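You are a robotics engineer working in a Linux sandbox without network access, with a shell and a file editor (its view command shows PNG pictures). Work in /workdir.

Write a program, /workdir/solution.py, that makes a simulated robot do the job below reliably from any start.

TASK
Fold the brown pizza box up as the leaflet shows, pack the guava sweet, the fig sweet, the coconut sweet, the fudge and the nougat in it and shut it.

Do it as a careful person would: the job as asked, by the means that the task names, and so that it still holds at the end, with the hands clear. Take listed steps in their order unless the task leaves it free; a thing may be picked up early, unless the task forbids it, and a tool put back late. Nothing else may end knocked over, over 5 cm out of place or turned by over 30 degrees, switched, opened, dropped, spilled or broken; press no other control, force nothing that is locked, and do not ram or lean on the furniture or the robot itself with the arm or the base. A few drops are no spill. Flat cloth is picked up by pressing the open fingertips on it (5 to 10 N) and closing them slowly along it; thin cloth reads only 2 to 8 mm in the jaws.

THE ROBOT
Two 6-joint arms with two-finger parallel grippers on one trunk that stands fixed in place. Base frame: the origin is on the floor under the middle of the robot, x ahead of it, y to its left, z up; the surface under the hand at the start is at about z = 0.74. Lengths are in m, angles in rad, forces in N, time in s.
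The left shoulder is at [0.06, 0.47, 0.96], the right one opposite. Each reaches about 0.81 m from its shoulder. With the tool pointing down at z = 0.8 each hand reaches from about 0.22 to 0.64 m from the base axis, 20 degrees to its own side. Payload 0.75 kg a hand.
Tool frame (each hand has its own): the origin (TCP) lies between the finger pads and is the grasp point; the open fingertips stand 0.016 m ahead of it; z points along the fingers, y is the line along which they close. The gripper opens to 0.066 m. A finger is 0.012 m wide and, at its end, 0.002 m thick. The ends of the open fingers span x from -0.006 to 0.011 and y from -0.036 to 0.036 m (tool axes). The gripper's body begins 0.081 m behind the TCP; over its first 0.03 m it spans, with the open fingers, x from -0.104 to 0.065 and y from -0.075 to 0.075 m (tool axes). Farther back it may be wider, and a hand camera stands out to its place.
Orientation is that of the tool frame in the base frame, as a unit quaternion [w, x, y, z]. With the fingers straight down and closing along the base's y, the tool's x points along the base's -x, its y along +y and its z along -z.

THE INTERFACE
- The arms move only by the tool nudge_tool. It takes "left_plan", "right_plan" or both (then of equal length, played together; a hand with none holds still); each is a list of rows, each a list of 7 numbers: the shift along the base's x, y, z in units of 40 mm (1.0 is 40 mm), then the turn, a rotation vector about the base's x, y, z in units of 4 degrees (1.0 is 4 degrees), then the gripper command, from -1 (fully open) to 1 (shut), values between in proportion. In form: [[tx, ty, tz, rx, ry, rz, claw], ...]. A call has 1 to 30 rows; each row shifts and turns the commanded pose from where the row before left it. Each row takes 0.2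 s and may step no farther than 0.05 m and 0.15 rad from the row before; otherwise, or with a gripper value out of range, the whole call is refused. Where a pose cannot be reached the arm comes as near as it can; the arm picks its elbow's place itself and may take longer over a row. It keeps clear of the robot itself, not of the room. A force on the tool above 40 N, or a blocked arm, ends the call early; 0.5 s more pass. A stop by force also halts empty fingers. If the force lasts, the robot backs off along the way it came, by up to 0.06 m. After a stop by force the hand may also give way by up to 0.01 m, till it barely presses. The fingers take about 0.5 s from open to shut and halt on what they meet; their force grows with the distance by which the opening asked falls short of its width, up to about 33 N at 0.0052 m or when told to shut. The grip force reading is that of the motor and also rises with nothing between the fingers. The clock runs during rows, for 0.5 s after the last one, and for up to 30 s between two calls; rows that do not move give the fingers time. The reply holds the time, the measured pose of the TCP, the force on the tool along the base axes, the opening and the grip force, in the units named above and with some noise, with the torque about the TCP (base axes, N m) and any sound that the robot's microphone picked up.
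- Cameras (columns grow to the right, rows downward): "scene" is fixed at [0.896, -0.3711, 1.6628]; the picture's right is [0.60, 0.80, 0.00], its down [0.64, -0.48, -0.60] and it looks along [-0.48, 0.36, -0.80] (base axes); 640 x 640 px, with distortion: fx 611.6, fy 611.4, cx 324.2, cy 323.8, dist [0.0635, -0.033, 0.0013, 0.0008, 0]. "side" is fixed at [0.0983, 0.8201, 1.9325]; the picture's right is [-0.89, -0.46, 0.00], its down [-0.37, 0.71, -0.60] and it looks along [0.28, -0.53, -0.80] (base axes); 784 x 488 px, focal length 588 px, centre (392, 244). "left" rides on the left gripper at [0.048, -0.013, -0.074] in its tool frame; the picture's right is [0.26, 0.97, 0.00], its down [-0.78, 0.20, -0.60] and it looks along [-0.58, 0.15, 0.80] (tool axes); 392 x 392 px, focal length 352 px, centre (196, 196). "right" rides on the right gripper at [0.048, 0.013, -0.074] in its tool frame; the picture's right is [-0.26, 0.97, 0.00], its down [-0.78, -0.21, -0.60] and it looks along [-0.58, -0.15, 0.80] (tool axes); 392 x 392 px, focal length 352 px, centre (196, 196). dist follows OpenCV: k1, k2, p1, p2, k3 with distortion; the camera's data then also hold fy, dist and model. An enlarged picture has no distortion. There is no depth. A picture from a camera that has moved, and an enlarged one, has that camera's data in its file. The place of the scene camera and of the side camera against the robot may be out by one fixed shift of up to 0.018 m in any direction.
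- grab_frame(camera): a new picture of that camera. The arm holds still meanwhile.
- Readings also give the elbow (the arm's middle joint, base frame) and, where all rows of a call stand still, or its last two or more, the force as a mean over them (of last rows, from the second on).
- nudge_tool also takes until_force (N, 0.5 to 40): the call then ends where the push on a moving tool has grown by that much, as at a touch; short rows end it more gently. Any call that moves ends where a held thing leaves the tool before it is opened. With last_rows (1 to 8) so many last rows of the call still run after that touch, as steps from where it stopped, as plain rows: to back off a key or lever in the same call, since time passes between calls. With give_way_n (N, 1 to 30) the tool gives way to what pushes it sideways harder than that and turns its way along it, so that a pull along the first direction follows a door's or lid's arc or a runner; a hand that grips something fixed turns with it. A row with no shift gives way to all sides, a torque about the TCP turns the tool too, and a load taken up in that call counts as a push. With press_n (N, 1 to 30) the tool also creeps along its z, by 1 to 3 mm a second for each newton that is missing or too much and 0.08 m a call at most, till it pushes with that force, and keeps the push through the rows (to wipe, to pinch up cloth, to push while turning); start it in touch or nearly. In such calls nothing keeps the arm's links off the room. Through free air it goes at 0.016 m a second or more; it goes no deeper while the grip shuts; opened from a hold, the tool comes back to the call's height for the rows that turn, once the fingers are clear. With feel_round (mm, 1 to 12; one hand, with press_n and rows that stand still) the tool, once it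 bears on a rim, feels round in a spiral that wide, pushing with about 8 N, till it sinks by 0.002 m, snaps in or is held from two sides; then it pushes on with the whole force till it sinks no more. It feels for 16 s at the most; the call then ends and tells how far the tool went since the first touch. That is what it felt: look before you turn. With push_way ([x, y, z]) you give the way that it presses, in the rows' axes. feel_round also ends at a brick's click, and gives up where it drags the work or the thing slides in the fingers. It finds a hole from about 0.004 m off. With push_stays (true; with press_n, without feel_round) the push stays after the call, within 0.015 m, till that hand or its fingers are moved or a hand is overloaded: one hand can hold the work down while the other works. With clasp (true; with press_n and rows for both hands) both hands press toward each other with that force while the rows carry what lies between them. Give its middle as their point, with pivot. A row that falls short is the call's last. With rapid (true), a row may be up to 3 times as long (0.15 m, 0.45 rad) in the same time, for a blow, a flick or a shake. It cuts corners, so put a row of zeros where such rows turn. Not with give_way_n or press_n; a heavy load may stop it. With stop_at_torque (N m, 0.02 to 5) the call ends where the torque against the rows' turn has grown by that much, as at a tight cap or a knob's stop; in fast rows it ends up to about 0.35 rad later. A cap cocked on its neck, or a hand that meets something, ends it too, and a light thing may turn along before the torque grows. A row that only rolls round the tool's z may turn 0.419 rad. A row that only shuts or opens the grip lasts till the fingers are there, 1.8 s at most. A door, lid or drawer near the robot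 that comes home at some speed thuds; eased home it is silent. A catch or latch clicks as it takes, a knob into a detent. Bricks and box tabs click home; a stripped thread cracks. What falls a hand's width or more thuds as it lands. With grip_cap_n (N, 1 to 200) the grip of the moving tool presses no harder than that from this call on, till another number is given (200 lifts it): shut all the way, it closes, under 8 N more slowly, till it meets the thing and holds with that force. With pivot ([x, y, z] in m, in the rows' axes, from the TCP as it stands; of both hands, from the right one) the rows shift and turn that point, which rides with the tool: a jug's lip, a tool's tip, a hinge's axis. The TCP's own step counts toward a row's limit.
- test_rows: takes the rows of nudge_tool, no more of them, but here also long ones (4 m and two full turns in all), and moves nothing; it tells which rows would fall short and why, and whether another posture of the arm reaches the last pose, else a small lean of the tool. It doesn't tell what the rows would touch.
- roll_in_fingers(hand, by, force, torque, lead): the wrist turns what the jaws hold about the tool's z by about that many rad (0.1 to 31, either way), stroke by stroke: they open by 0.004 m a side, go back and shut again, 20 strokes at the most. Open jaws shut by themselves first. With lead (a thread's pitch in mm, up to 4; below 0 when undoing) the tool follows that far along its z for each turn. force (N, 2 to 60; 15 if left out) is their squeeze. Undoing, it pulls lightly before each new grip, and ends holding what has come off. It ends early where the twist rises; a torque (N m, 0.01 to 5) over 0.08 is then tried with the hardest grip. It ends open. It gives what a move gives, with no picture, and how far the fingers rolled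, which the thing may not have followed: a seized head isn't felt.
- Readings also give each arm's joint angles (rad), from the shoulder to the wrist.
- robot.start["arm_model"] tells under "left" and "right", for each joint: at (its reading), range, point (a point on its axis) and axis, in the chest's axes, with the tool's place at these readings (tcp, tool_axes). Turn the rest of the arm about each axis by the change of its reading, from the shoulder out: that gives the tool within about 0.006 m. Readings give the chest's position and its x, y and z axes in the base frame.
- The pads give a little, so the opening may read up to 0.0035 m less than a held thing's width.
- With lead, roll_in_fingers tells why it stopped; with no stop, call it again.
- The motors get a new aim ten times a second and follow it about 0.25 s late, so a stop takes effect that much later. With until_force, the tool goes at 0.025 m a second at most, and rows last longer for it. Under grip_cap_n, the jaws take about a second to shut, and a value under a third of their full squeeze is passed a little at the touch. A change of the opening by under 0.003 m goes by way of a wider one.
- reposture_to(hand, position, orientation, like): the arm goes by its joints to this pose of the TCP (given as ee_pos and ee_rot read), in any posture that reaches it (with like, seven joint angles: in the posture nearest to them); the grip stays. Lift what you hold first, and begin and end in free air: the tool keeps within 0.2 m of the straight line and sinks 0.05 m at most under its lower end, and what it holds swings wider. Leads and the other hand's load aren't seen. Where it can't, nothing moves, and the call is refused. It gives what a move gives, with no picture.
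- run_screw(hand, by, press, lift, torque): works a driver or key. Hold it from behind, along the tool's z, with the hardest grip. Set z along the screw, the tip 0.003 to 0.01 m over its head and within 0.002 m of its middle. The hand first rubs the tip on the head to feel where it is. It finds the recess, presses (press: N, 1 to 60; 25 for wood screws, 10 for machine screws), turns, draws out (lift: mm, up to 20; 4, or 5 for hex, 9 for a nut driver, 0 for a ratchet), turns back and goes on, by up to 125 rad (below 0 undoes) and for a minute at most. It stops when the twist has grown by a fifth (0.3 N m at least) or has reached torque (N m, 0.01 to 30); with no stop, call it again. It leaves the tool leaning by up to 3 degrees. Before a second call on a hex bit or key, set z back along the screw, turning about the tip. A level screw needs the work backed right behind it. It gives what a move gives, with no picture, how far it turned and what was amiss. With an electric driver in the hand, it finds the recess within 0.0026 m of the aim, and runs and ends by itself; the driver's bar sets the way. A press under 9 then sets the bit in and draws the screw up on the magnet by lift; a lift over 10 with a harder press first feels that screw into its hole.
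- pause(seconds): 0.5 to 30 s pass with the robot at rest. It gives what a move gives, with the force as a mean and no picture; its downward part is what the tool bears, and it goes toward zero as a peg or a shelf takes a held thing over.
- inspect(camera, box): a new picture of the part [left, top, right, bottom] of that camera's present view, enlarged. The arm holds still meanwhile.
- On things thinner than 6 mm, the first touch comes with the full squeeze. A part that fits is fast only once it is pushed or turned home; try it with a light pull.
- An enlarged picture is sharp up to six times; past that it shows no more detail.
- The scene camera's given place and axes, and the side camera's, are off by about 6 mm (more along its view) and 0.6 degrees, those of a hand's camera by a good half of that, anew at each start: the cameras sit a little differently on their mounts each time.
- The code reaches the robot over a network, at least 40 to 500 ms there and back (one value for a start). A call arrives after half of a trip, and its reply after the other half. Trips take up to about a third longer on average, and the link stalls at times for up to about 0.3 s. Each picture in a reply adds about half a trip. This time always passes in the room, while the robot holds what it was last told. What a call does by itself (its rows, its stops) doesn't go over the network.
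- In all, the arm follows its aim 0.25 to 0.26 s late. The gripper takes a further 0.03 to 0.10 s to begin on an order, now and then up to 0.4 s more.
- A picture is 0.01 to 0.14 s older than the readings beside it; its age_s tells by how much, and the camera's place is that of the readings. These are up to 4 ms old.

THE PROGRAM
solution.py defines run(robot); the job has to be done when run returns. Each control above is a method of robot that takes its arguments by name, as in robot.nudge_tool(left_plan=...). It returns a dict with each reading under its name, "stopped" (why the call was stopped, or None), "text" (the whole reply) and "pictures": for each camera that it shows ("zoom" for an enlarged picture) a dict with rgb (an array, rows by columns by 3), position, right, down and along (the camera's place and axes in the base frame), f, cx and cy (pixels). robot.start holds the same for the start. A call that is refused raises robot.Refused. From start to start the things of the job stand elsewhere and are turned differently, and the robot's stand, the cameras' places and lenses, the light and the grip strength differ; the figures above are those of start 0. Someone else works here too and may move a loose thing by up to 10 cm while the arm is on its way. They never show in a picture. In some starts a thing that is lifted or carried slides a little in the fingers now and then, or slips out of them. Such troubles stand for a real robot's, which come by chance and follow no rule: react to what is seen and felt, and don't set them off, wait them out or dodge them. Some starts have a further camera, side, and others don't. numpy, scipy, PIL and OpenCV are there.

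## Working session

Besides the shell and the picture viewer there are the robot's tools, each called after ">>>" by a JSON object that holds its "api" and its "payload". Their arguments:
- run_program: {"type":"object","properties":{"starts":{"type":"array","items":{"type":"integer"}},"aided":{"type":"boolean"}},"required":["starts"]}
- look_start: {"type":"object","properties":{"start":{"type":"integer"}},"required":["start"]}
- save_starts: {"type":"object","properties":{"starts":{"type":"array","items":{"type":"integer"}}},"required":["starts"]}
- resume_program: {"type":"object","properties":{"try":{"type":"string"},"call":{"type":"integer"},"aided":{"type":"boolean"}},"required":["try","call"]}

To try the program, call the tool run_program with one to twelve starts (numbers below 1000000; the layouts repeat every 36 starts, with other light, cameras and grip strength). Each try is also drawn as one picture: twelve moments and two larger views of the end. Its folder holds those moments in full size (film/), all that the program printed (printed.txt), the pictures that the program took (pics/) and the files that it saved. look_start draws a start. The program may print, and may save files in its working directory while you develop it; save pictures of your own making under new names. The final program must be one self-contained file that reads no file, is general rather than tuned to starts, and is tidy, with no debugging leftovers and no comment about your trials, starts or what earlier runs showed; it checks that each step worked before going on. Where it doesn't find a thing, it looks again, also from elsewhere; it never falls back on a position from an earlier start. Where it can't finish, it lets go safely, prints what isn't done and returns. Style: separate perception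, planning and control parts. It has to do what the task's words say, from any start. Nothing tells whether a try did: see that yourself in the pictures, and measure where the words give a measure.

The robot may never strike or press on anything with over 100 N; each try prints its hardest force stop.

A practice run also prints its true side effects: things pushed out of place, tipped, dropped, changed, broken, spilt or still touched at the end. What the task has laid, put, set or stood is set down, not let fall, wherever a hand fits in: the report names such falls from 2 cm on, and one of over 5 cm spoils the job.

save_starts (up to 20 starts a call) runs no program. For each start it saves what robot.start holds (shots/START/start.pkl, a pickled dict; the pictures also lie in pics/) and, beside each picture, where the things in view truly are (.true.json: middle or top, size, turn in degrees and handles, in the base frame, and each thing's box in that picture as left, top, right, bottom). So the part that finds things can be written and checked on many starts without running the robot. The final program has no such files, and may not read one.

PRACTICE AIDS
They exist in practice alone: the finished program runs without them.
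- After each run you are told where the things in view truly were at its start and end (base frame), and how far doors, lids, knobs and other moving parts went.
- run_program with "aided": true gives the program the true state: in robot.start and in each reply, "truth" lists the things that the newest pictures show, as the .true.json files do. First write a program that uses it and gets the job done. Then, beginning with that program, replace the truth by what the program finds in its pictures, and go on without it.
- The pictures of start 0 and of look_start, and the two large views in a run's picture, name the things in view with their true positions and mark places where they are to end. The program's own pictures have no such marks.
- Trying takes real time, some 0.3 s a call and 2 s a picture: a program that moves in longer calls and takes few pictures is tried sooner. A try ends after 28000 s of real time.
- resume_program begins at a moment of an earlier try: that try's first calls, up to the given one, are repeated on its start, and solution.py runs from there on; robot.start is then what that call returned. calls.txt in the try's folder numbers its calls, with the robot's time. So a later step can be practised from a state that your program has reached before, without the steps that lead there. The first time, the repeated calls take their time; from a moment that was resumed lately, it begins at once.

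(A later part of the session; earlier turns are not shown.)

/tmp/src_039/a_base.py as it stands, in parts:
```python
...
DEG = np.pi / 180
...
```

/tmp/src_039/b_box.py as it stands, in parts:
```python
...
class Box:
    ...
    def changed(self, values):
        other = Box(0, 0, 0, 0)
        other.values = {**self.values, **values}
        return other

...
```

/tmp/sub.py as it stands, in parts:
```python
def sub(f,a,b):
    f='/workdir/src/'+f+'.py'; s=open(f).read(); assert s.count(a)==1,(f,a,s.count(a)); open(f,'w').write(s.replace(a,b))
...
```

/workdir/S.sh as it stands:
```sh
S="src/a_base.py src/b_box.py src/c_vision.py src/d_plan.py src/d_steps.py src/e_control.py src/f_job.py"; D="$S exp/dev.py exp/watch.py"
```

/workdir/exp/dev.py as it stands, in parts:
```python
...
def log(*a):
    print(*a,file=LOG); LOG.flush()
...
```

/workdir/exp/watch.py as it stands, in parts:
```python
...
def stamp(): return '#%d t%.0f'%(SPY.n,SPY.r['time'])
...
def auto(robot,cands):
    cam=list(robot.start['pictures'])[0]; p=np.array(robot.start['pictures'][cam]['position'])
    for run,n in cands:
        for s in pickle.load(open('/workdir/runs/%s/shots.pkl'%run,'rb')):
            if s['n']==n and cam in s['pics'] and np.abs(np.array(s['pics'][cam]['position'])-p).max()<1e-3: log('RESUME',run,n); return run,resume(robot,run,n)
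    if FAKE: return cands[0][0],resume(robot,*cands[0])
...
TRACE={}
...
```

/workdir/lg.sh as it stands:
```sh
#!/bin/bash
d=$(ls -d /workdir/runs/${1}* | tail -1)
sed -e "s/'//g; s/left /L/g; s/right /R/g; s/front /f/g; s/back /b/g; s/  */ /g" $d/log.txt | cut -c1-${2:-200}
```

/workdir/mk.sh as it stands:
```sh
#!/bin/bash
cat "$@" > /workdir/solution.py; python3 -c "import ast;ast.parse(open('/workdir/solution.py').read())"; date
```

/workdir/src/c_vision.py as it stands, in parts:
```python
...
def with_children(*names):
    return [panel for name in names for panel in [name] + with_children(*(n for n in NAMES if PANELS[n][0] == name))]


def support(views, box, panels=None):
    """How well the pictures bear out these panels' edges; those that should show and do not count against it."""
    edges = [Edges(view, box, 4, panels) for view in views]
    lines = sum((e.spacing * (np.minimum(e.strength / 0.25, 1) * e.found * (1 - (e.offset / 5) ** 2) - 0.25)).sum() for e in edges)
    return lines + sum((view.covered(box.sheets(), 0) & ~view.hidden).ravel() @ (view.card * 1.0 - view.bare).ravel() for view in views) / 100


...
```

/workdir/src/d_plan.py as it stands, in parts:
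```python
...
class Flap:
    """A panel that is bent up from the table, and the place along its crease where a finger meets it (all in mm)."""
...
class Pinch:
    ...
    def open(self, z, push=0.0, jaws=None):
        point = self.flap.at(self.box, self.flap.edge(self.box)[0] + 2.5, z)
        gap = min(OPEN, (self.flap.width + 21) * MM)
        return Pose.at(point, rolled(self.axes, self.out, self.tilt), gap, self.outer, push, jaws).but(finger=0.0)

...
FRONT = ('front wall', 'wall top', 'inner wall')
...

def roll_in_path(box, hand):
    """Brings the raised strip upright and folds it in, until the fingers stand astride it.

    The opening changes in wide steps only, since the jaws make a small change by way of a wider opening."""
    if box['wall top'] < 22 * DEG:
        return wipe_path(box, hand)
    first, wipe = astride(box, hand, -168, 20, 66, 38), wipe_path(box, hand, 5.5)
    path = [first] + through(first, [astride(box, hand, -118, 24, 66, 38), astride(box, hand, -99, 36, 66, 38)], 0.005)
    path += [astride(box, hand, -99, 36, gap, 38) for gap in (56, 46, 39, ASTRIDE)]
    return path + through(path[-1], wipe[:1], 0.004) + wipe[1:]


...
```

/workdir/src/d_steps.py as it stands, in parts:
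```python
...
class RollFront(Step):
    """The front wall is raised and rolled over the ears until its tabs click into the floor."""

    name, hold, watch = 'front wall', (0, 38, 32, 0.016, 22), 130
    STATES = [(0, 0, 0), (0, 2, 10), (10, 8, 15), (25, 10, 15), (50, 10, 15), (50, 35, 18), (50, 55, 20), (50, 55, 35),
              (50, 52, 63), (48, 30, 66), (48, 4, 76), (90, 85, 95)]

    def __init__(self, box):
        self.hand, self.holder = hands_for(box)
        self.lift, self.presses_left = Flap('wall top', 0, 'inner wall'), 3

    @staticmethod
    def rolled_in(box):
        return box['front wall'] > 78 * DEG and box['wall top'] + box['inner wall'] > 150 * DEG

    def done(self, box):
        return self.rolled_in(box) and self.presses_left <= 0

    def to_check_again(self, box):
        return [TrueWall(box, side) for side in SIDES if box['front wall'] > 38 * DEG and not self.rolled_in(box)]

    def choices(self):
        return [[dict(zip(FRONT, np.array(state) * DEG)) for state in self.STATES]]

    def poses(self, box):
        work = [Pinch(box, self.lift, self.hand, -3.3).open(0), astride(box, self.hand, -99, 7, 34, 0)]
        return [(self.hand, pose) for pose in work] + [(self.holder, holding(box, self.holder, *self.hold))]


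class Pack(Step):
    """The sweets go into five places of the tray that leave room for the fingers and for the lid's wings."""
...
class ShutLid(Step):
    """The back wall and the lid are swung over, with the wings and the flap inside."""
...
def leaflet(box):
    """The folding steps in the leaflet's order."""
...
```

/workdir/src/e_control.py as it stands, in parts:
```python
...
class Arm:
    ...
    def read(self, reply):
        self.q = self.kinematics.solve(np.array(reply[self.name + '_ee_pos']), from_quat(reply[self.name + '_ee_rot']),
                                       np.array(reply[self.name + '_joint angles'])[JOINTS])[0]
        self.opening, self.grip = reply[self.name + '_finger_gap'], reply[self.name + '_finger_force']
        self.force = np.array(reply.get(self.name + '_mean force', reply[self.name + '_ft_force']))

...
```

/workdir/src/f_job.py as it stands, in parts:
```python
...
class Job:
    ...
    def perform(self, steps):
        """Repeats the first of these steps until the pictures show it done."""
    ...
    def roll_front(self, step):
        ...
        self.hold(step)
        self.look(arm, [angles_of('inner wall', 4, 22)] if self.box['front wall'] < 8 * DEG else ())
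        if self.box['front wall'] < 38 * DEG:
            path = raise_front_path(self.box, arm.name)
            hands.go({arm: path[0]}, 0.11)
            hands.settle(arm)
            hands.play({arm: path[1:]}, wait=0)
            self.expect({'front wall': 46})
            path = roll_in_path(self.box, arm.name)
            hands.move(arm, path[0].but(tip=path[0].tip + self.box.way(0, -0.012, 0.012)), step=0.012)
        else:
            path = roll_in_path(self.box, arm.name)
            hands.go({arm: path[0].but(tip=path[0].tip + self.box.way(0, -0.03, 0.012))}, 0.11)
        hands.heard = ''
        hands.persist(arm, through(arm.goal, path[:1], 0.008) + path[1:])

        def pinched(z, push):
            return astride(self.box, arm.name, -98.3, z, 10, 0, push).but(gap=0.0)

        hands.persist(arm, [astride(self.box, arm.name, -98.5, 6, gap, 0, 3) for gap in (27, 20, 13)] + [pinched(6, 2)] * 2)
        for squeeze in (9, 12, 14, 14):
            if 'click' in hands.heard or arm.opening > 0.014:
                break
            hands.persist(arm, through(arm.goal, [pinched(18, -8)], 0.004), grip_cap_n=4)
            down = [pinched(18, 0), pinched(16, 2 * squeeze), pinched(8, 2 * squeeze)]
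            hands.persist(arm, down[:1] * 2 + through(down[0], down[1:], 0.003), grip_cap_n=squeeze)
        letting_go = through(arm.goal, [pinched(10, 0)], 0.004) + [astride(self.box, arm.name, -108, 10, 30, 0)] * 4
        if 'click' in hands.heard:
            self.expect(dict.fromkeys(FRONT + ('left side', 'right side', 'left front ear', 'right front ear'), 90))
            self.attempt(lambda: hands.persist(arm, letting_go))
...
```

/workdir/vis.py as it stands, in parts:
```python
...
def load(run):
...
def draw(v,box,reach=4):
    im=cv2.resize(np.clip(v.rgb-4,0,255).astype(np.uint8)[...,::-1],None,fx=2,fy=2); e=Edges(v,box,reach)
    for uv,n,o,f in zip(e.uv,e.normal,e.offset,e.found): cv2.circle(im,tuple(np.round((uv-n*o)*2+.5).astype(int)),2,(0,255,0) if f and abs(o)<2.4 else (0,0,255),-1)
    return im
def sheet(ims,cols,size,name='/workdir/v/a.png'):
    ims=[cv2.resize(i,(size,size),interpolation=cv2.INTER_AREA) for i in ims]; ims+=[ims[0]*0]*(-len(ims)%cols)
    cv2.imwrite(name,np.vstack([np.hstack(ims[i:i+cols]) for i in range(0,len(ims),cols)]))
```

```bash
cd /workdir; cat src/c_vision.py
```

```text
# ---------------------------------------------------------------- perception

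TABLE = 0.74
TABLE_TINT = np.array([-0.16, -0.23, 4.8])
OPEN = 0.066
FINGER = np.array([(7.9, 0.6, 16.2), (-1.7, 0.6, 16.2), (-16.3, 0.6, -53), (23.8, 25.9, -53), (7.9, 1.5, 16.2)]) * MM


def solid(mask):
    """A mask without its specks and thin lines."""
    return cv2.morphologyEx(mask.astype(np.uint8), cv2.MORPH_OPEN, np.ones((7, 7))) > 0


class Picture:
    """A picture without distortion, the colours that matter in it, and the camera's place."""

    def __init__(self, data):
        rgb, self.f = np.ascontiguousarray(data['rgb']), float(data['f'])
        self.centre = np.array([data['cx'], data['cy']]) - 0.5
        if 'dist' in data:
            lens, plain = (np.array([[self.f, 0, self.centre[0]], [0, fy, self.centre[1]], [0, 0, 1]])
                           for fy in (data.get('fy', self.f), self.f))
            rgb = cv2.undistort(rgb, lens, np.array(data['dist'], float), None, plain)
        self.size = np.array(rgb.shape[1::-1])
        self.position = np.array(data['position'], float)
        self.axes = Rotation.from_matrix(np.stack([data['right'], data['down'], data['along']], 1)).as_matrix()
        self.rgb = cv2.GaussianBlur(rgb.astype(np.float32), (0, 0), 0.8) + 4
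        smooth = cv2.GaussianBlur(self.rgb, (0, 0), 1.2)
        redness, blueness = np.log(smooth[..., 0] / smooth[..., 1]), np.log(smooth[..., 2] / smooth[..., 1])
        self.table = (redness < -0.04) & (blueness < -0.09)
        tint = np.dstack([redness, blueness, np.log(smooth.mean(2))])
        self.tint = tint - (np.median(tint[self.table], 0) if self.table.mean() > 0.02 else TABLE_TINT)
        floor = solid((self.tint @ [1, 0.8, 0] > 0.395) & (self.tint[..., 0] < 0.6) & (np.abs(self.tint[..., 1] - 0.05) < 0.1))
        self.bare = self.table | floor
        self.card = ((redness > np.where(smooth[..., 0] < 85, 0.11, 0.03)) & (redness < 0.5) & (blueness < -0.09)
                     & (blueness > -0.6) & ~floor)
        self.card_light = np.log(np.maximum(self.rgb @ [2, -1, 0], 20)) - 0.7 * cv2.GaussianBlur(floor * 1.0, (0, 0), 1)
        self.hidden = cv2.dilate(solid(~self.bare & ~self.card).astype(np.uint8), np.ones((7, 7))) > 0
        self.fingers = np.zeros(self.hidden.shape, bool)

    def pixels(self, points):
        seen = (points - self.position) @ self.axes
        return self.centre + self.f * seen[..., :2] / np.maximum(seen[..., 2:], 1e-3)

    def inside(self, uv, margin=2):
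        return ((uv >= margin) & (uv <= self.size - 1 - margin)).all(-1)

    def at(self, image, uv):
        uv = np.clip(uv, -1, 2000).astype(np.float32).reshape(-1, uv.shape[-2], 2)
        return cv2.remap(image.astype(np.float32), uv[..., 0], uv[..., 1], cv2.INTER_LINEAR,
                         borderMode=cv2.BORDER_REPLICATE)

    def outline(self, corners):
        return cv2.convexHull(np.clip(self.pixels(corners), -3000, 3000).astype(np.float32))[:, 0]

    def covered(self, bodies, margin):
        """The pixels in which these convex bodies show, with a margin."""
        mask = np.zeros(self.hidden.shape, np.uint8)
        for corners in bodies:
            cv2.fillConvexPoly(mask, np.round(self.outline(corners)).astype(np.int32), 1)
        return cv2.dilate(mask, np.ones((2 * margin + 1,) * 2)) > 0


def normals_in(picture, points, along, outward):
    """The pixels of points on edges, and the edges' outward normals in the picture."""
    uv = picture.pixels(points)
    tangent = picture.pixels(points + along * MM) - uv
    normal = tangent[:, ::-1] * [1, -1] / (np.linalg.norm(tangent, axis=1)[:, None] + 1e-9)
    return uv, normal * np.sign(((picture.pixels(points + outward * MM) - uv) * normal).sum(1))[:, None]


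def falls_across(picture, image, uv, normal, reach):
    """By how much the image falls along each normal, pixel by pixel from -reach to reach."""
    steps = np.arange(-reach - 1.0, reach + 2)
    profile = picture.at(image, uv[:, None] + normal[:, None] * steps[:, None])
    return profile[:, :-2] - profile[:, 2:]


def strongest(falls):
    """Offset and strength of the best edge in each row, near ones preferred."""
    reach = falls.shape[1] // 2
    offsets, rows = np.arange(-reach, reach + 1), np.arange(len(falls))
    best = np.clip((falls * (1 - 0.5 * (offsets / reach) ** 2)).argmax(1), 1, 2 * reach - 1)
    before, peak, after = falls[rows, best - 1], falls[rows, best], falls[rows, best + 1]
    fine = np.clip(0.5 * (before - after) / np.minimum(before - 2 * peak + after, -1e-6), -0.5, 0.5)
    return offsets[best] + fine, np.where((peak >= before) & (peak >= after), peak, 0)


class Edges:
    """The cut edges and the outer folds of a box that a picture should show, and where it does show them."""

    def __init__(self, picture, box, reach, panels=None):
        self.picture = picture
        R, t = box.frames()
        cut, faces = SHEET.neighbour == SHEET.owner, R[:, :, 2]
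        keep = cut | ((faces[SHEET.owner] * faces[SHEET.neighbour]).sum(1) < 0.8)
        if panels is not None:
            keep &= np.isin(SHEET.owner, [NAMES.index(name) for name in panels])
        owner, points, cut = SHEET.owner[keep], SHEET.points[keep].copy(), cut[keep]
        face, outward = faces[owner], np.einsum('nij,nj->ni', R[owner], SHEET.outward[keep])
        to_eye = picture.position - box.place(owner, points)
        distance = np.linalg.norm(to_eye, axis=1)
        facing = (face * to_eye).sum(1) / distance
        points[:, 2] = np.sign(facing) * CARD / 2
        places = box.place(owner, points)
        uv, normal = normals_in(picture, places, np.cross(face, outward), outward)
        hits = box.hits(picture.position, places + outward * MM)
        hits[owner, np.arange(len(owner))] = np.inf
        nearest = hits.min(0)
        seen = (np.where(cut, nearest > 1 - 0.001 / distance, np.isinf(nearest) & (facing < 0)) & (np.abs(facing) > 0.12)
                & picture.inside(uv, 3) & (picture.at(picture.hidden, uv)[0] < 0.5))
        either = (np.isfinite(nearest) & ((outward * to_eye).sum(1) < 0.1 * distance))[seen]
        self.owner, self.points, self.normal, uv = owner[seen], points[seen], normal[seen], uv[seen]
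        self.spacing = np.minimum(picture.f * 0.004 / distance[seen] / 6, 1)
        self.offset = self.strength = np.zeros(0)
        if seen.any():
            falls = falls_across(picture, picture.card_light, uv, self.normal, reach)
            self.offset, self.strength = strongest(np.where(either[:, None], 1.5 * np.abs(falls), falls))
        self.uv = uv + self.normal * self.offset[:, None]
        self.found = self.strength > 0.08
        if seen.any():
            self.found &= (picture.at(picture.hidden, self.uv)[0] < 0.5) & picture.inside(self.uv)
            self.found &= picture.at(picture.card, self.uv - 3 * self.normal)[0] > 0.4

    def misses(self, box):
        """How far, in pixels, the box's edges lie from those found."""
        misses = ((self.picture.pixels(box.place(self.owner, self.points)) - self.uv) * self.normal).sum(1)
        return misses[self.found]


class Fingers:
    """The outlines of a hand's own fingers in its picture; they tell how the camera sits on the hand."""

    def __init__(self, view, reach):
        lines = []
        for s in (-1, 1):
            y = s * (view.opening / MM / 2 + 0.6)
            for a, b, out, part in (((7.9, y, 16.2), (-1.7, y, 16.2), (0, 0, 1), np.linspace(0.2, 0.8, 5)),
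                                    ((-1.7, y, 16.2), (-9.1, y, -18.8), (-1, 0, 0), np.linspace(0.05, 1, 8)),
                                    ((7.9, y + s * 0.9, 16.2), (12.5, y + s * 8.1, -3.8), (1, 0, 0.3), np.linspace(0.1, 1, 7))):
                a, b = np.array(a) * MM, np.array(b) * MM
                lines += [[a + (b - a) * u, unit(b - a), out] for u in part]
        self.view = view
        self.points, along, outward = np.array(lines).transpose(1, 0, 2)
        p, R = view.tool
        uv, self.normal = normals_in(view, p + self.points @ R.T, along @ R.T, outward @ R.T)
        light, colour = view.rgb.max(2), view.rgb.max(2) - view.rgb.min(2)
        dark = -np.clip(np.maximum(light - 54, 0) / 50 + np.maximum(colour / 20 - 0.25, 0), 0, 1.2)
        offset, strength = strongest(falls_across(view, dark, uv, self.normal, reach))
        self.uv, self.found = uv + self.normal * offset[:, None], (strength > 0.25) & view.inside(uv)

    def misses(self):
        p, R = self.view.tool
        return ((self.view.pixels(p + self.points @ R.T) - self.uv) * self.normal).sum(1)[self.found]


class Calibration:
    """How an arm and its camera truly sit: joint zeros, give under the arm's weight, the camera's mount."""

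    SPREAD = np.r_[[0.02, 0.03, 0.03, 0.04, 0.05, 0.05], [0.003, 0.003], [0.003] * 3, [0.004] * 3]

    def __init__(self, kinematics):
        self.kinematics, self.values = kinematics, np.zeros(14)

    def joint_errors(self, q):
        errors = self.values[:6].copy()
        errors[1:3] += self.values[6:8] * self.kinematics.weight_torques(q)[1:3]
        return errors


class HandView(Picture):
    """A picture of a hand's camera, placed by the arm's calibration."""

    def __init__(self, data, calibration, q, opening):
        super().__init__(data)
        self.calibration, self.q, self.opening = calibration, q.copy(), opening
        p, R = calibration.kinematics.pose(q)
        self.mount = (self.position - p) @ R, R.T @ self.axes
        self.place()
        p, R = self.tool
        self.fingers = self.covered([p + (FINGER + [0, opening / 2, 0]) * [1, s, 1] @ R.T for s in (-1, 1)], 4)
        self.hidden |= self.fingers

    def place(self):
        values = self.calibration.values
        self.tool = p, R = self.calibration.kinematics.pose(self.q + self.calibration.joint_errors(self.q))
        self.position, self.axes = p + R @ (self.mount[0] + values[8:11]), R @ turn(values[11:]) @ self.mount[1]


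def robust_fit(misses, x, prior, spread, scale, rounds=3):
    """Gauss-Newton with outliers weighed down and a Gaussian prior."""
    x = np.array(x, float)
    for _ in range(rounds):
        r = misses(x)
        J = np.stack([(misses(x + 1e-5 * e) - r) / 1e-5 for e in np.eye(len(x))], 1)
        weights = 1 / (1 + (r / scale) ** 2) ** 2 / (3 * scale) ** 2
        normal = J.T @ (J * weights[:, None]) + np.diag(1 / spread ** 2)
        x -= np.linalg.solve(normal, J.T @ (weights * r) + (x - prior) / spread ** 2)
    return x


def calibrate(views, box, reaches):
    """Fits the arms' calibrations and the flat blank's place to hand pictures of it."""
    arms = list({id(view.calibration): view.calibration for view in views}.values())
    names = ['x', 'y', 'z', 'yaw']

    def apply(x):
        for i, arm in enumerate(arms):
            if (arm.values != x[4 + 14 * i:18 + 14 * i]).any():
                arm.values = x[4 + 14 * i:18 + 14 * i].copy()
                for view in views:
                    if view.calibration is arm:
                        view.place()
        return box.changed(dict(zip(names, x)))

    def misses(x):
        blank = apply(x)
        return np.concatenate([e.misses(blank) for e in edges] + [f.misses() for f in fingers])

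    x = np.r_[[box[n] for n in names], np.concatenate([arm.values for arm in arms])]
    prior = np.r_[x[:2], TABLE, x[3], np.zeros(14 * len(arms))]
    spread = np.r_[0.03, 0.03, 0.001, 0.1, np.tile(Calibration.SPREAD, len(arms))]
    for reach in reaches:
        edges = [Edges(view, apply(x), reach) for view in views]
        fingers = [Fingers(view, min(reach, 25)) for view in views]
        x = robust_fit(misses, x, prior, spread, reach / 2.5, 2)
    return apply(x)


def agreement(views, box, panels=None, reach=3):
    """How many of the box's edge points the pictures bear out, and how many they should show."""
    edges = [Edges(view, box, reach, panels) for view in views]
    return (sum(e.spacing[e.found & (np.abs(e.offset) < reach - 0.6)].sum() for e in edges),
            sum(e.spacing.sum() for e in edges))


def with_children(*names):
    return [panel for name in names for panel in [name] + with_children(*(n for n in NAMES if PANELS[n][0] == name))]


def support(views, box, panels=None):
    """How well the pictures bear out these panels' edges; those that should show and do not count against it."""
    edges = [Edges(view, box, 4, panels) for view in views]
    lines = sum((e.spacing * (np.minimum(e.strength / 0.25, 1) * e.found * (1 - (e.offset / 5) ** 2) - 0.25)).sum() for e in edges)
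    return lines + sum((view.covered(box.sheets(), 0) & ~view.hidden).ravel() @ (view.card * 1.0 - view.bare).ravel() for view in views) / 100


def track(views, box, spreads, reaches, panels=None):
    """Fits the named values of the box to the pictures."""
    names = list(spreads)
    x = prior = np.array([box[n] for n in names])
    for reach in reaches:
        edges = [Edges(view, box.changed(dict(zip(names, x))), reach, panels) for view in views]
        x = robust_fit(lambda x: np.concatenate([e.misses(box.changed(dict(zip(names, x)))) for e in edges]),
                       x, prior, np.array(list(spreads.values())), reach / 2.5, 2)
    return box.changed(dict(zip(names, x)))


class Plan:
    """The table seen from above, as a grid."""

    CORNER, CELL, SHAPE = np.array([0.0, -0.8]), 0.004, (230, 400)

    def __init__(self):
        cells = np.stack(np.meshgrid(*map(np.arange, self.SHAPE), indexing='ij'), -1)
        self.xy = self.CORNER + cells * self.CELL
        self.within_reach = (self.xy[..., 0] > 0.17) & (np.hypot(self.xy[..., 0] - 0.06, np.abs(self.xy[..., 1]) - 0.4) < 0.8)

    def of(self, picture, image, z=TABLE):
        """An image of a picture laid on the table, and which cells the picture shows."""
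        points = np.concatenate([self.xy, np.full((*self.SHAPE, 1), z)], -1)
        uv = picture.pixels(points)
        seen = picture.inside(uv) & ((points - picture.position) @ picture.axes[:, 2] > 0.05)
        return picture.at(image, uv) * seen, seen


PLAN = Plan()


def find_box(pictures, box, turns):
    """The rough place of a box that is folded like this one and turned from it by one of these angles."""
    evidence = [PLAN.of(picture, (picture.card & ~picture.hidden) * 1.0 - picture.bare)[0] for picture in pictures]
    middle, reach = box.point(0, 85, 0), np.arange(-45, 46) * 2 * PLAN.CELL
    around = middle + np.stack(np.meshgrid(reach, reach, [0], indexing='ij'), -1).reshape(-1, 3)
    margin, best = cv2.getStructuringElement(cv2.MORPH_ELLIPSE, (21, 21)), (-np.inf, None)
    for yaw in box['yaw'] + turns:
        corner = middle - turn(UP * yaw) @ [0, 0.085, 0]
        turned, scores = box.changed(dict(x=corner[0], y=corner[1], yaw=yaw)), 0
        for picture, image in zip(pictures, evidence):
            inside = np.isfinite(turned.hits(picture.position, around).min(0)).reshape(91, 91).astype(np.float32)
            inside = cv2.resize(inside, (181, 181))
            scores += cv2.filter2D(image, -1, 2 * inside - cv2.dilate(inside, margin), borderType=cv2.BORDER_CONSTANT)
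        cell = np.unravel_index(scores.argmax(), PLAN.SHAPE)
        if scores[cell] > best[0]:
            x, y = corner[:2] + PLAN.xy[cell] - middle[:2]
            best = scores[cell], turned.changed(dict(x=x, y=y))
    return best[1]


def share(views, box, panels=None):
    found, expected = agreement(views, box, panels)
    return found / (expected + 10)


def locate(views, box, panels, wide):
    """The box where the pictures show these panels; a wide search also finds it if it has been pushed away."""
    def fitted(start):
        return track(views, start, dict(x=0.01, y=0.01, yaw=0.06), (30, 20, 12, 7, 4, 3), panels)

    best = fitted(box)
    if wide:
        starts = [box.changed({name: box[name] + s * step}) for name, step in (('x', 0.012), ('y', 0.012), ('y', 0.03), ('yaw', 0.07))
                  for s in (-1, 1)]
        starts.append(find_box(views, box, np.arange(-45, 46, 3) * DEG))
        best = max([best] + [fitted(start) for start in starts], key=lambda each: agreement(views, each, panels)[0])
    return best


def measure(views, box, choices, wide=False):
    """The box as the pictures show it. Each of the choices lists the ways in which some creases may now stand."""
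    loose = with_children(*(name for ways in choices for name in ways[0]))
    box = locate(views, box, [name for name in NAMES if name not in loose], wide)
    for index, ways in enumerate(choices):
        own = with_children(*ways[0])
        later = with_children(*(name for each in choices[index + 1:] for name in each[0]))
        states = sorted([box] + [box.changed(way) for way in ways], key=lambda state: -support(views, state, own))
        panels = [name for name in NAMES if name in own or name not in later]
        spreads = dict(x=0.003, y=0.003, yaw=0.02, **dict.fromkeys(ways[0], 2 * DEG))
        box = max((track(views, state, spreads, (8, 4), panels) for state in states[:1 if index else 8]),
                  key=lambda state: support(views, state, panels))
    free = {name: 2 * DEG for ways in choices for name in ways[0]}
    return track(views, box, dict(x=0.003, y=0.003, yaw=0.02, **free), (6, 4, 3))


def angles_of(name, low, high, step=3):
    return [{name: degrees * DEG} for degrees in np.arange(low, high + 1, step)]


# size in mm; the ranges of redness, blueness and brightness against the table's
SWEETS = {'guava sweet': ((58, 38, 26), (0.58, 9), (-0.1, 0.3), (-9, 9)),
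          'fig sweet': ((50, 40, 28), (0.22, 9), (0.33, 9), (-9, 9)),
          'coconut sweet': ((54, 36, 22), (-9, 0.05), (0.25, 9), (-9, 9)),
          'fudge': ((56, 36, 24), (0.15, 9), (-9, -0.35), (-9, 9)),
          'nougat': ((60, 32, 24), (0.13, 0.38), (-0.18, 0.12), (-9, -0.15))}
CUBE = np.array([(x, y, z) for x in (-0.5, 0.5) for y in (-0.5, 0.5) for z in (0, 1)])


class Sweet:
    """A sweet as it lies: the middle of its foot, its turn, and its length, width and height."""

    def __init__(self, name, foot, yaw, size):
        self.name, self.foot, self.yaw, self.size = name, np.array(foot, float), yaw, np.array(size, float)
        self.axes = turn(UP * yaw)

    def moved(self, foot, yaw):
        return Sweet(self.name, foot, yaw, self.size)

    def corners(self):
        return self.foot + CUBE * self.size @ self.axes.T

    def distances(self, points):
        """How far these points lie outside it; inside they count below zero."""
        beyond = np.abs((points - self.foot - UP * self.size[2] / 2) @ self.axes) - self.size / 2
        return np.linalg.norm(np.maximum(beyond, 0), axis=-1) + np.minimum(beyond.max(-1), 0)


def lettered(picture):
    """The pixels where light letters stand close together on a dark ground."""
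    light, size = picture.tint[..., 2].astype(np.float32), int(picture.f * 0.0035 / (picture.position[2] - TABLE)) * 2 + 3
    disc = cv2.getStructuringElement(cv2.MORPH_ELLIPSE, (size, size))
    dark = cv2.morphologyEx(light, cv2.MORPH_OPEN, disc)
    letters = (light - dark > 0.3) & (dark < -0.35) & (np.abs(picture.tint[..., 0] - 0.25) < 0.12) & (np.abs(picture.tint[..., 1] + 0.04) < 0.14)
    return cv2.morphologyEx(cv2.morphologyEx(letters.astype(np.uint8), cv2.MORPH_CLOSE, disc, iterations=2), cv2.MORPH_OPEN, disc) > 0


class SweetImage:
    """Which pixels of a picture speak for one of the sweets, and which against it."""

    def __init__(self, picture, name, box):
        def coloured(name):
            low, high = np.array(SWEETS[name][1:]).T
            return ((picture.tint > low) & (picture.tint < high)).all(2)

        self.picture, on_box = picture, picture.covered(box.sheets(), 3)
        self.own = (np.where(on_box, lettered(picture), coloured(name)) if name == 'nougat' else coloured(name)) & ~picture.fingers
        own = cv2.morphologyEx(self.own.astype(np.uint8), cv2.MORPH_CLOSE, np.ones((7, 7))) > 0
        others = np.any([coloured(other) for other in SWEETS if other not in (name, 'nougat')], 0)
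        ground = (np.abs(picture.tint[..., :2]) < 0.1).all(2) | (on_box & picture.card)
        weights = np.select([picture.fingers, own, ground, others], [0, 1, -1, -0.2], 0.4)
        self.sums = [np.cumsum(image, 1, dtype=np.float32) - image / 2 for image in (weights, own * 1.0, ~picture.fingers * 1.0)]

    def within(self, sweet, count=1):
        """Sums over a sweet's outline (of the weights, of its colour, of what is in sight), and the outline's area."""
        corners = self.picture.outline(sweet.corners())
        sides = np.roll(corners, -1, 0) - corners
        uv = corners[:, None] + sides[:, None] * np.linspace(0.025, 0.975, 20)[:, None]
        rise = sides[:, 1:] / 20 * (np.abs(uv[..., 1] - self.picture.size[1] / 2) < self.picture.size[1] / 2)
        return [(self.picture.at(image, uv) * rise).sum() for image in self.sums[:count]], cv2.contourArea(corners) + 1


def fit_sweet(images, start):
    """The sweet where it best fills what the pictures show of it, and how well it does, from -1 to 1."""
    def at(x):
        return start.moved(start.foot + [x[0] * MM, x[1] * MM, 0], x[2] * 2 * DEG)

    def cost(x):
        return -sum(image.within(at(x))[0][0] for image in images)

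    def search(x):
        return optimize.minimize(cost, x, method='Nelder-Mead', options=dict(
            initial_simplex=np.r_[[x], x + 6 * np.eye(3)], xatol=0.1, fatol=np.inf))

    turns = sorted((np.array([0, 0, half]) for half in np.arange(0, 90, 15.0)), key=cost)
    sweet = at(search(min((search(x) for x in turns[:3]), key=lambda result: result.fun).x).x)
    sums, areas = zip(*(image.within(sweet, 3) for image in images))
    filled, coloured, shown = np.sum(sums, 0)
    wider = Sweet(sweet.name, sweet.foot, sweet.yaw, sweet.size + [0.012, 0.012, 0.005])
    around, _, shown_around = np.sum([image.within(wider, 3)[0] for image in images], 0) - [filled, coloured, shown]
    if max(each[2] / area for each, area in zip(sums, areas)) < 0.6 or coloured < 0.2 * shown:
        return sweet, -1.0
    return sweet, (filled / shown - around / max(shown_around, 1)) / 2


def find_sweet(pictures, name, box, near=None):
    """A sweet as these pictures show it, or None. With `near`, only the table within 0.16 m of that place is searched."""
    images, total, count = [SweetImage(picture, name, box) for picture in pictures], 0, 0.5
    for image in images:
        own, seen = PLAN.of(image.picture, image.own, TABLE + 0.018)
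        total, count = total + own, count + seen * (PLAN.of(image.picture, image.picture.fingers, TABLE + 0.018)[0] < 0.5)
    evidence = cv2.blur(total / count, (8, 8)) - cv2.blur(total / count, (25, 25))
    evidence *= PLAN.within_reach if near is None else np.linalg.norm(PLAN.xy - near[:2], axis=2) < 0.16
    size, fits = np.array(SWEETS[name][0]) * MM, []
    for _ in range(3):
        cell = np.unravel_index(evidence.argmax(), PLAN.SHAPE)
        if evidence[cell] < 0.05:
            break
        foot = np.r_[PLAN.xy[cell], TABLE]
        foot[2] += CARD * (SHEET.panel_at(box.local(foot)[:2] * MM) == 0)
        showing = [image for image in images if image.picture.inside(image.picture.pixels(foot), -20)]
        for order, doubt in (((0, 1, 2), 0), ((0, 2, 1), 0.06), ((1, 2, 0), 0.08)):
            sweet, quality = fit_sweet(showing, Sweet(name, foot, 0, size[list(order)]))
            fits.append((quality - doubt, sweet))
            if quality > 0.85:
                return sweet
        evidence *= np.linalg.norm(PLAN.xy - foot[:2], axis=2) > 0.05
    quality, sweet = max(fits, key=lambda fit: fit[0], default=(-1, None))
    return sweet if quality > 0.45 else None


class Ground:
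    """Where the table is free, and how far each place is from the things that stand on it beyond the box."""

    def __init__(self, pictures, box, sweets):
        free = np.any([PLAN.of(picture, picture.table & ~picture.fingers)[0] > 0.9 for picture in pictures], 0)
        places = np.dstack([PLAN.xy, np.full(PLAN.SHAPE, TABLE)])
        known = (SHEET.panel_at(box.local(places)[..., :2] * MM) != 255) | np.any([s.distances(places) < 0.004 for s in sweets], 0)
        taken = cv2.morphologyEx((~free & ~known).astype(np.uint8), cv2.MORPH_OPEN, cv2.getStructuringElement(cv2.MORPH_ELLIPSE, (13, 13)))
        beyond = (taken > 0) & (PLAN.xy[..., 0] > 0.47) & (np.abs(PLAN.xy[..., 1]) < 0.5)
        self.room, self.headroom = ((ndimage.distance_transform_edt(~mask) - ndimage.distance_transform_edt(mask)) * PLAN.CELL
                                    for mask in (taken > 0, beyond))

    @staticmethod
    def at(image, points):
        return ndimage.map_coordinates(image, np.moveaxis((points[..., :2] - PLAN.CORNER) / PLAN.CELL, -1, 0), order=1, mode='nearest')
```

```bash
cd /workdir; cat /tmp/sub.py; python3 - <<'E'
exec(open('/tmp/sub.py').read())
sub('d_plan',"if box['wall top'] < 22 * DEG:","if box['wall top'] < 45 * DEG:")
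sub('d_steps',"(50, 52, 63), (48, 30, 66), (48, 4, 76), (90, 85, 95)]","(50, 52, 63), (50, 22, 62), (50, 25, 75), (48, 4, 76), (90, 85, 95)]")
E
cat > exp/e25.py <<'E'
@guarded
def main(robot):
    global LIMIT
    LIMIT=620
    run,j=auto(robot,[('040_start53',176)])
    TRACE['roll_front']=FRONT+('left side','right side')
    steps=leaflet(j.box)[6:]+[Pack(),ShutLid(j.box)]
    for i in range(2,3): j.perform(steps[i:])
    log('END',stamp())
E
. ./S.sh; ./mk.sh $D exp/e25.py
```

```text
def sub(f,a,b):
    f='/workdir/src/'+f+'.py'; s=open(f).read(); assert s.count(a)==1,(f,a,s.count(a)); open(f,'w').write(s.replace(a,b))
def span(f,a,b,new):
    f='/workdir/src/'+f+'.py'; s=open(f).read(); i=s.index(a); k=s.index(b,i) if b else len(s); open(f,'w').write(s[:i]+new+s[k:])
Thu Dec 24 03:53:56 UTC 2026
```

>>> {"api": "resume_program", "payload": {"try": "040_start53", "call": 176, "aided": true}}

```text
start 53: the program ran to its end; ended at 625 s after 114 calls; force stops 2, the hardest at 42 N; side effects: none; picture: runs/043_start53/film.png
truly, at the start (base frame, m): brown pizza box middle [0.432, 0.068, 0.741], turned -179.0 degrees; guava sweet middle [0.323, 0.336, 0.753], turned -68.0 degrees; brown pizza box inside top [0.432, 0.066, 0.743], turned -179.0 degrees; fig sweet middle [0.67, 0.281, 0.754], turned 24.0 degrees; coconut sweet middle [0.441, 0.438, 0.751], turned 33.0 degrees; fudge middle [0.42, -0.486, 0.752], turned 167.0 degrees; nougat middle [0.561, -0.375, 0.752], turned -139.0 degrees; brown pizza box inner wall middle [0.428, 0.243, 0.741], turned to 0.0 degrees (shut 90.0, open 0.0); brown pizza box wall top middle [0.429, 0.216, 0.741], turned to -0.0 degrees (shut 90.0, open 0.0); brown pizza box front wall middle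 [0.429, 0.189, 0.741], turned to -0.0 degrees (shut 90.0, open 0.0); brown pizza box left front ear middle [0.545, 0.192, 0.741], turned to -0.0 degrees (shut 90.0, open 0.0); brown pizza box right front ear middle [0.314, 0.188, 0.741], turned to -0.0 degrees (shut 90.0, open 0.0); brown pizza box right back ear middle [0.319, -0.055, 0.741], turned to 0.0 degrees (shut 90.0, open 0.0); brown pizza box right lid wing middle [0.331, -0.174, 0.741], turned to 0.0 degrees (shut 90.0, open 0.0); brown pizza box back wall middle [0.434, -0.053, 0.741], turned to -0.0 degrees (shut 90.0, open 0.0); brown pizza box lid middle [0.437, -0.168, 0.741], turned to 0.0 degrees (shut 90.0, open 0.0)
truly, at the end (base frame, m): brown pizza box middle [0.394, -0.009, 0.741], turned -179.0 degrees; guava sweet middle [0.323, 0.336, 0.753], turned -68.0 degrees; brown pizza box inside top [0.394, -0.011, 0.743], turned -179.0 degrees; fig sweet middle [0.67, 0.281, 0.754], turned 24.0 degrees; coconut sweet middle [0.441, 0.438, 0.751], turned 33.0 degrees; fudge middle [0.42, -0.486, 0.752], turned 167.0 degrees; nougat middle [0.561, -0.375, 0.752], turned -139.0 degrees; brown pizza box inner wall middle [0.392, 0.106, 0.803], turned to 58.2 degrees (shut 90.0, open 0.0); brown pizza box wall top middle [0.392, 0.12, 0.781], turned to 19.9 degrees (shut 90.0, open 0.0); brown pizza box lid flap middle [0.398, -0.356, 0.742], turned to 0.3 degrees (shut 90.0, open 0.0); brown pizza box front wall middle [0.392, 0.103, 0.76], turned to 49.6 degrees (shut 90.0, open 0.0); brown pizza box lid middle [0.396, -0.245, 0.742], turned to -0.1 degrees (shut 90.0, open 0.0); brown pizza box right front ear middle [0.329, 0.083, 0.767], turned to 90.1 degrees (shut 90.0, open 0.0); brown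 pizza box right lid wing middle [0.291, -0.25, 0.742], turned to 0.3 degrees (shut 90.0, open 0.0); brown pizza box left front ear middle [0.456, 0.086, 0.766], turned to 88.4 degrees (shut 90.0, open 0.0); brown pizza box left lid wing middle [0.502, -0.247, 0.742], turned to 0.3 degrees (shut 90.0, open 0.0)
truly, parts that move: brown pizza box inner wall turns from 90 (shut) to 0 (open) degrees: 0 at the start, 0 to 105.6 on the way, 58.2 at the end; brown pizza box wall top turns from 90 (shut) to 0 (open) degrees: -0 at the start, -0 to 65.1 on the way, 19.9 at the end; brown pizza box front wall turns from 90 (shut) to 0 (open) degrees: -0 at the start, -0.3 to 91.5 on the way, 49.6 at the end; brown pizza box left front ear turns from 90 (shut) to 0 (open) degrees: -0 at the start, -0 to 113.3 on the way, 88.4 at the end; brown pizza box right front ear turns from 90 (shut) to 0 (open) degrees: -0 at the start, -0 to 149.1 on the way, 90.1 at the end; brown pizza box right back ear turns from 90 (shut) to 0 (open) degrees: 0 at the start, 0 to 89.1 on the way, 87.7 at the end; brown pizza box right lid wing turns from 90 (shut) to 0 (open) degrees: 0 at the start, 0 to 0.4 on the way, 0.3 at the end; brown pizza box back wall turns from 90 (shut) to 0 (open) degrees: -0 at the start, -0 to 0.1 on the way, 0.1 at the end
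```

```bash
cd /workdir; ./lg.sh 043 170 | cut -c1-170
```

```text
RESUME 040_start53 176
 181 0/1/-0/92/87 d [1.1 1.8] g65.7 f0 [ -0.5 -133.5 3.4] [ -0. -199.1 0.3] F [-1. 1. 25.]
 182 -0/1/0/92/87 d [-0. -1.1] g57.4 f8 [ -1.2 -141.7 2.8] [ -0.4 -199.1 0.3] F [ 2. -4. 32.]
 183 -0/2/1/92/87 d [-0. -1.1] g57.4 f9 [ -1. -141.2 2.6] [ -0.1 -198.6 2.6] F [ 5. -12. 27.]
 roll F30 push 24
 184 -0/11/29/92/87 d [ 0. -0.1] g51.7 f14 [ -1.2 -144.5 2.5] [ -0.6 -188.4 29.7] F [ 7. -16. 31.]
 STOP #185 row 3 (Lhand): the force on the tool passed its limit at 42 N (the rea
 185 -0/1/9/92/87 d [0.2 3.9] g56.6 f0 [ -1.7 -141.4 3.5] [ -1.4 -189.5 33.3] F [0. 0. 1.]
 186 -0/1/9/92/87 d [0.2 2.9] g66.1 f0 [ -1.8 309.7 203.1] [ 64.3 309.9 201.6] F [-0. 1. -1.]
 look IW 12(9)
 look IW 7(9)
 197 42/1/20/92/87 d [ 0.8 -2.6] g0.0 f27 [ -1.1 -168.2 48.4] [ -1.1 -168.2 48.4] F [-2. 1. 3.]
 198 42/1/20/92/87 d [ 0.8 -2.6] g31.5 f0 [ -0.6 -175.9 31.3] [ -0.6 -200.8 12. ] F [-3. 1. -1.]
 STOP #200 row 6 (Lhand): the force on the tool passed its limit at 40 N (the rea
 200 91/64/38/92/89 d [ 0.8 -2.6] g31.9 f1 [ -8.2 -68.6 47. ] [ -8.5 -100.2 42.4] F [-3. 3. 7.]
 SETBACK #200 t449 stopped in row 6 (Lhand): the force on the tool passed i [fold_front, g, roll_front, persist, play, play, send]
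 ov #206 t457 at 394,-2,182 err 0,1,1 sh0.59 FW 49(51) WT 54(35) IW 19(20)
 ov #209 t463 at 394,-4,182 err 1,-1,1 sh0.57 LS 90(91)
 ov #220 t486 at 394,-5,182 err -0,-1,1 sh0.58 LS 89(90)
 ov #232 t511 at 393,-4,182 err -0,-2,1 sh0.60 LS 83(84)
MARK True Lside 232
 ov #235 t514 at 393,-3,182 err -1,-1,1 sh0.60 RS 85(87)
MARK True Rside 235
 SETBACK #238 t522 the box is not where it was [fold_front, g, roll_front]
 ov #244 t530 at 393,-3,182 err -0,1,1 sh0.58 FW 51(51) WT 54(35) IW 19(20)
 ov #247 t533 at 392,-4,182 err -0,1,1 sh0.63 LS 83(84)
 ov #259 t557 at 392,-3,182 err -0,0,1 sh0.60 LS 85(87)
MARK True Lside 259
 ov #262 t560 at 392,-3,182 err -0,0,1 sh0.61 RS 85(87)
MARK True Rside 262
 268 78/7/104/87/92 d [-0.4 0.2] g41.4 f26 [ -3.3 -64.1 21.7] [ -3.6 -105.5 21.5] F [ 8. -15. 25.]
 269 75/8/104/87/91 d [-1.4 0.3] g41.0 f32 [ -3.4 -66.1 22.3] [ -3.8 -107.1 21.3] F [-4. 6. 9.]
 270 75/8/105/87/92 d [-0.4 0.2] g40.7 f32 [ -3.2 -66.6 22.2] [ -3.6 -107.3 21.2] F [-1. 2. 0.]
 271 50/20/58/92/87 d [-0.4 0.2] g65.4 f0 [ 2.4 -104.8 112.1] [ 2.4 -160.4 77.6] F [-5. 4. -4.]
 rolled 50/20/58
 ov #274 t594 at 393,-6,181 err -1,1,0 sh0.57 FW 49(50) WT 54(20) IW 19(58)
 ov #277 t598 at 394,-6,181 err -0,1,0 sh0.64 LS 90(92)
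CRASH Unfinished(too long) [(perform, 1679), (g, 2221), (perform, 1682), (g, 2221), (after_overview, 2233)]
```

```bash
cd /workdir; cat vis.py | head -60
```

```text
"""loads stored hand pictures as views"""
import os,glob,time; os.makedirs('/tmp/fake',exist_ok=True); os.chdir('/tmp/fake')
for f in('a_base','b_box','c_vision','d_plan','d_steps','e_control','f_job'): exec(open('/workdir/src/%s.py'%f).read())
import pickle
np.set_printoptions(precision=1,suppress=True,linewidth=200)
def load(run):
    k=int(run.split('start')[1]); start=pickle.load(open(f'/workdir/shots/{k%36}/start.pkl','rb')); arms={h:Arm(h,start) for h in('left','right')}; out=[]
    for s in pickle.load(open(f'/workdir/runs/{run}/shots.pkl','rb')):
        if 'box' not in s or 'cal' not in s: continue
        h=list(s['pics'])[0]; d=dict(s['pics'][h]); d['rgb']=cv2.imdecode(d['rgb'],1); a=arms[h]; a.read(s['reply'])
        c=Calibration(a.kinematics); c.values=s['cal'][h]; v=HandView(d,c,a.q,a.opening); v.n=s['n']; v.hand=h
        if out and out[-1]['n']==s['n']-1 and out[-1]['tag']==s['tag'].strip(): out[-1]['views'].append(v); out[-1]['n']=s['n']; out[-1]['truth']=s['truth']
        else: out.append(dict(n=s['n'],tag=s['tag'].strip(),views=[v],box=Box(0,0,0,0).changed(s['box']),prior=Box(0,0,0,0).changed(s['prior']),truth=s['truth']))
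    return out
def draw(v,box,reach=4):
    im=cv2.resize(np.clip(v.rgb-4,0,255).astype(np.uint8)[...,::-1],None,fx=2,fy=2); e=Edges(v,box,reach)
    for uv,n,o,f in zip(e.uv,e.normal,e.offset,e.found): cv2.circle(im,tuple(np.round((uv-n*o)*2+.5).astype(int)),2,(0,255,0) if f and abs(o)<2.4 else (0,0,255),-1)
    return im
def sheet(ims,cols,size,name='/workdir/v/a.png'):
    ims=[cv2.resize(i,(size,size),interpolation=cv2.INTER_AREA) for i in ims]; ims+=[ims[0]*0]*(-len(ims)%cols)
    cv2.imwrite(name,np.vstack([np.hstack(ims[i:i+cols]) for i in range(0,len(ims),cols)]))
```

```bash
cd /workdir; cat > /tmp/v1.py <<'E'
exec(open('/workdir/vis.py').read())
L=load('043_start53'); ims=[]
for e in L:
    if e['n'] in(206,274) and e['tag']=='overview':
        T=e['truth']; tb=e['box'].changed({n:T[n]['now']*DEG for n in FRONT})
        print(e['n'],[round(e['box'][n]/DEG) for n in FRONT],[round(tb[n]/DEG) for n in FRONT],support(e['views'],e['box'],with_children('front wall')),support(e['views'],tb,with_children('front wall')))
        ims+=[draw(e['views'][0],e['box']),draw(e['views'][0],tb),draw(e['views'][1],tb)]
sheet(ims,3,500)
E
python3 /tmp/v1.py
```

```text
206 [49, 54, 19] [51, 35, 20] 1331.5165052072762 1341.831641375698
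274 [49, 54, 19] [50, 20, 58] 1453.2618919222507 1423.565464235852
```

View /workdir/v/a.png

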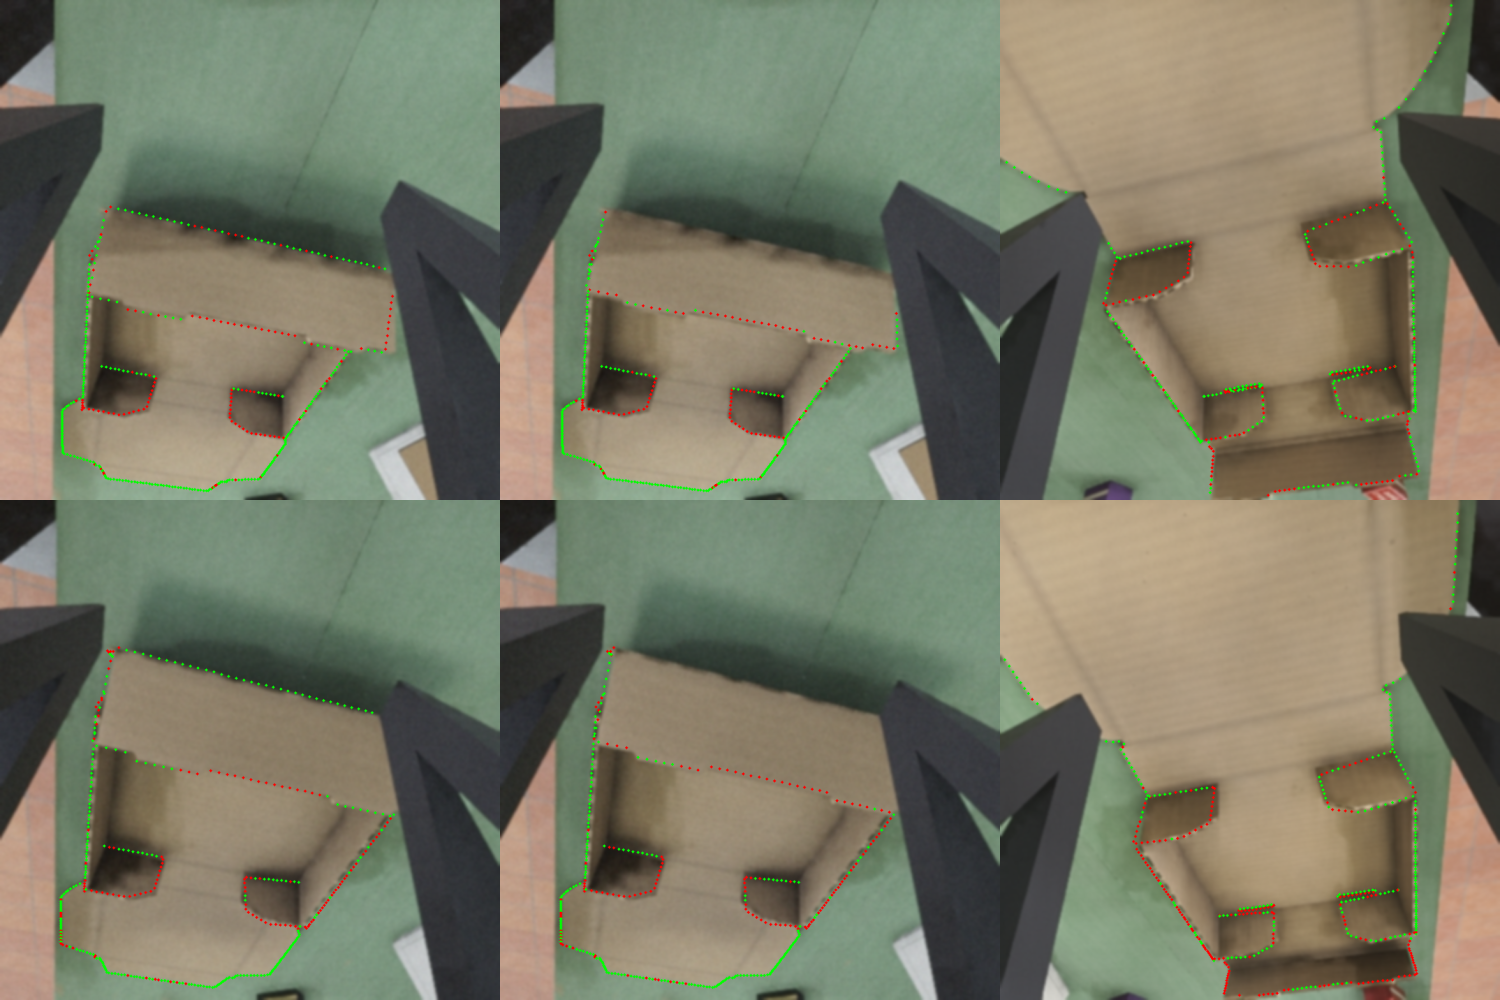

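```bash
cd /workdir; python3 - <<'E'
exec(open('/tmp/sub.py').read())
sub('d_plan',"def roll_in_path(box, hand):","def roll_in_path(box, hand, top_folded):")
sub('d_plan',"    if box['wall top'] < 45 * DEG:\n","    if not top_folded:\n")
sub('d_steps',"self.lift, self.presses_left = Flap('wall top', 0, 'inner wall'), 3","self.lift, self.top_folded, self.presses_left = Flap('wall top', 0, 'inner wall'), False, 3")
s=open('/workdir/src/f_job.py').read().replace("roll_in_path(self.box, arm.name)","roll_in_path(self.box, arm.name, step.top_folded)"); open('/workdir/src/f_job.py','w').write(s)
sub('f_job',"        for squeeze in (9, 12, 14, 14):\n","        step.top_folded = arm.opening < 0.016\n        for squeeze in (9, 12, 14, 14):\n")
sub('d_steps',"(50, 52, 63), (50, 22, 62), (50, 25, 75), (48, 4, 76), (90, 85, 95)]","(50, 52, 63), (50, 22, 62), (48, 30, 66), (48, 4, 76), (90, 85, 95)]")
E
. ./S.sh; ./mk.sh $D exp/e25.py
```

```text
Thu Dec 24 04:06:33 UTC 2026
```

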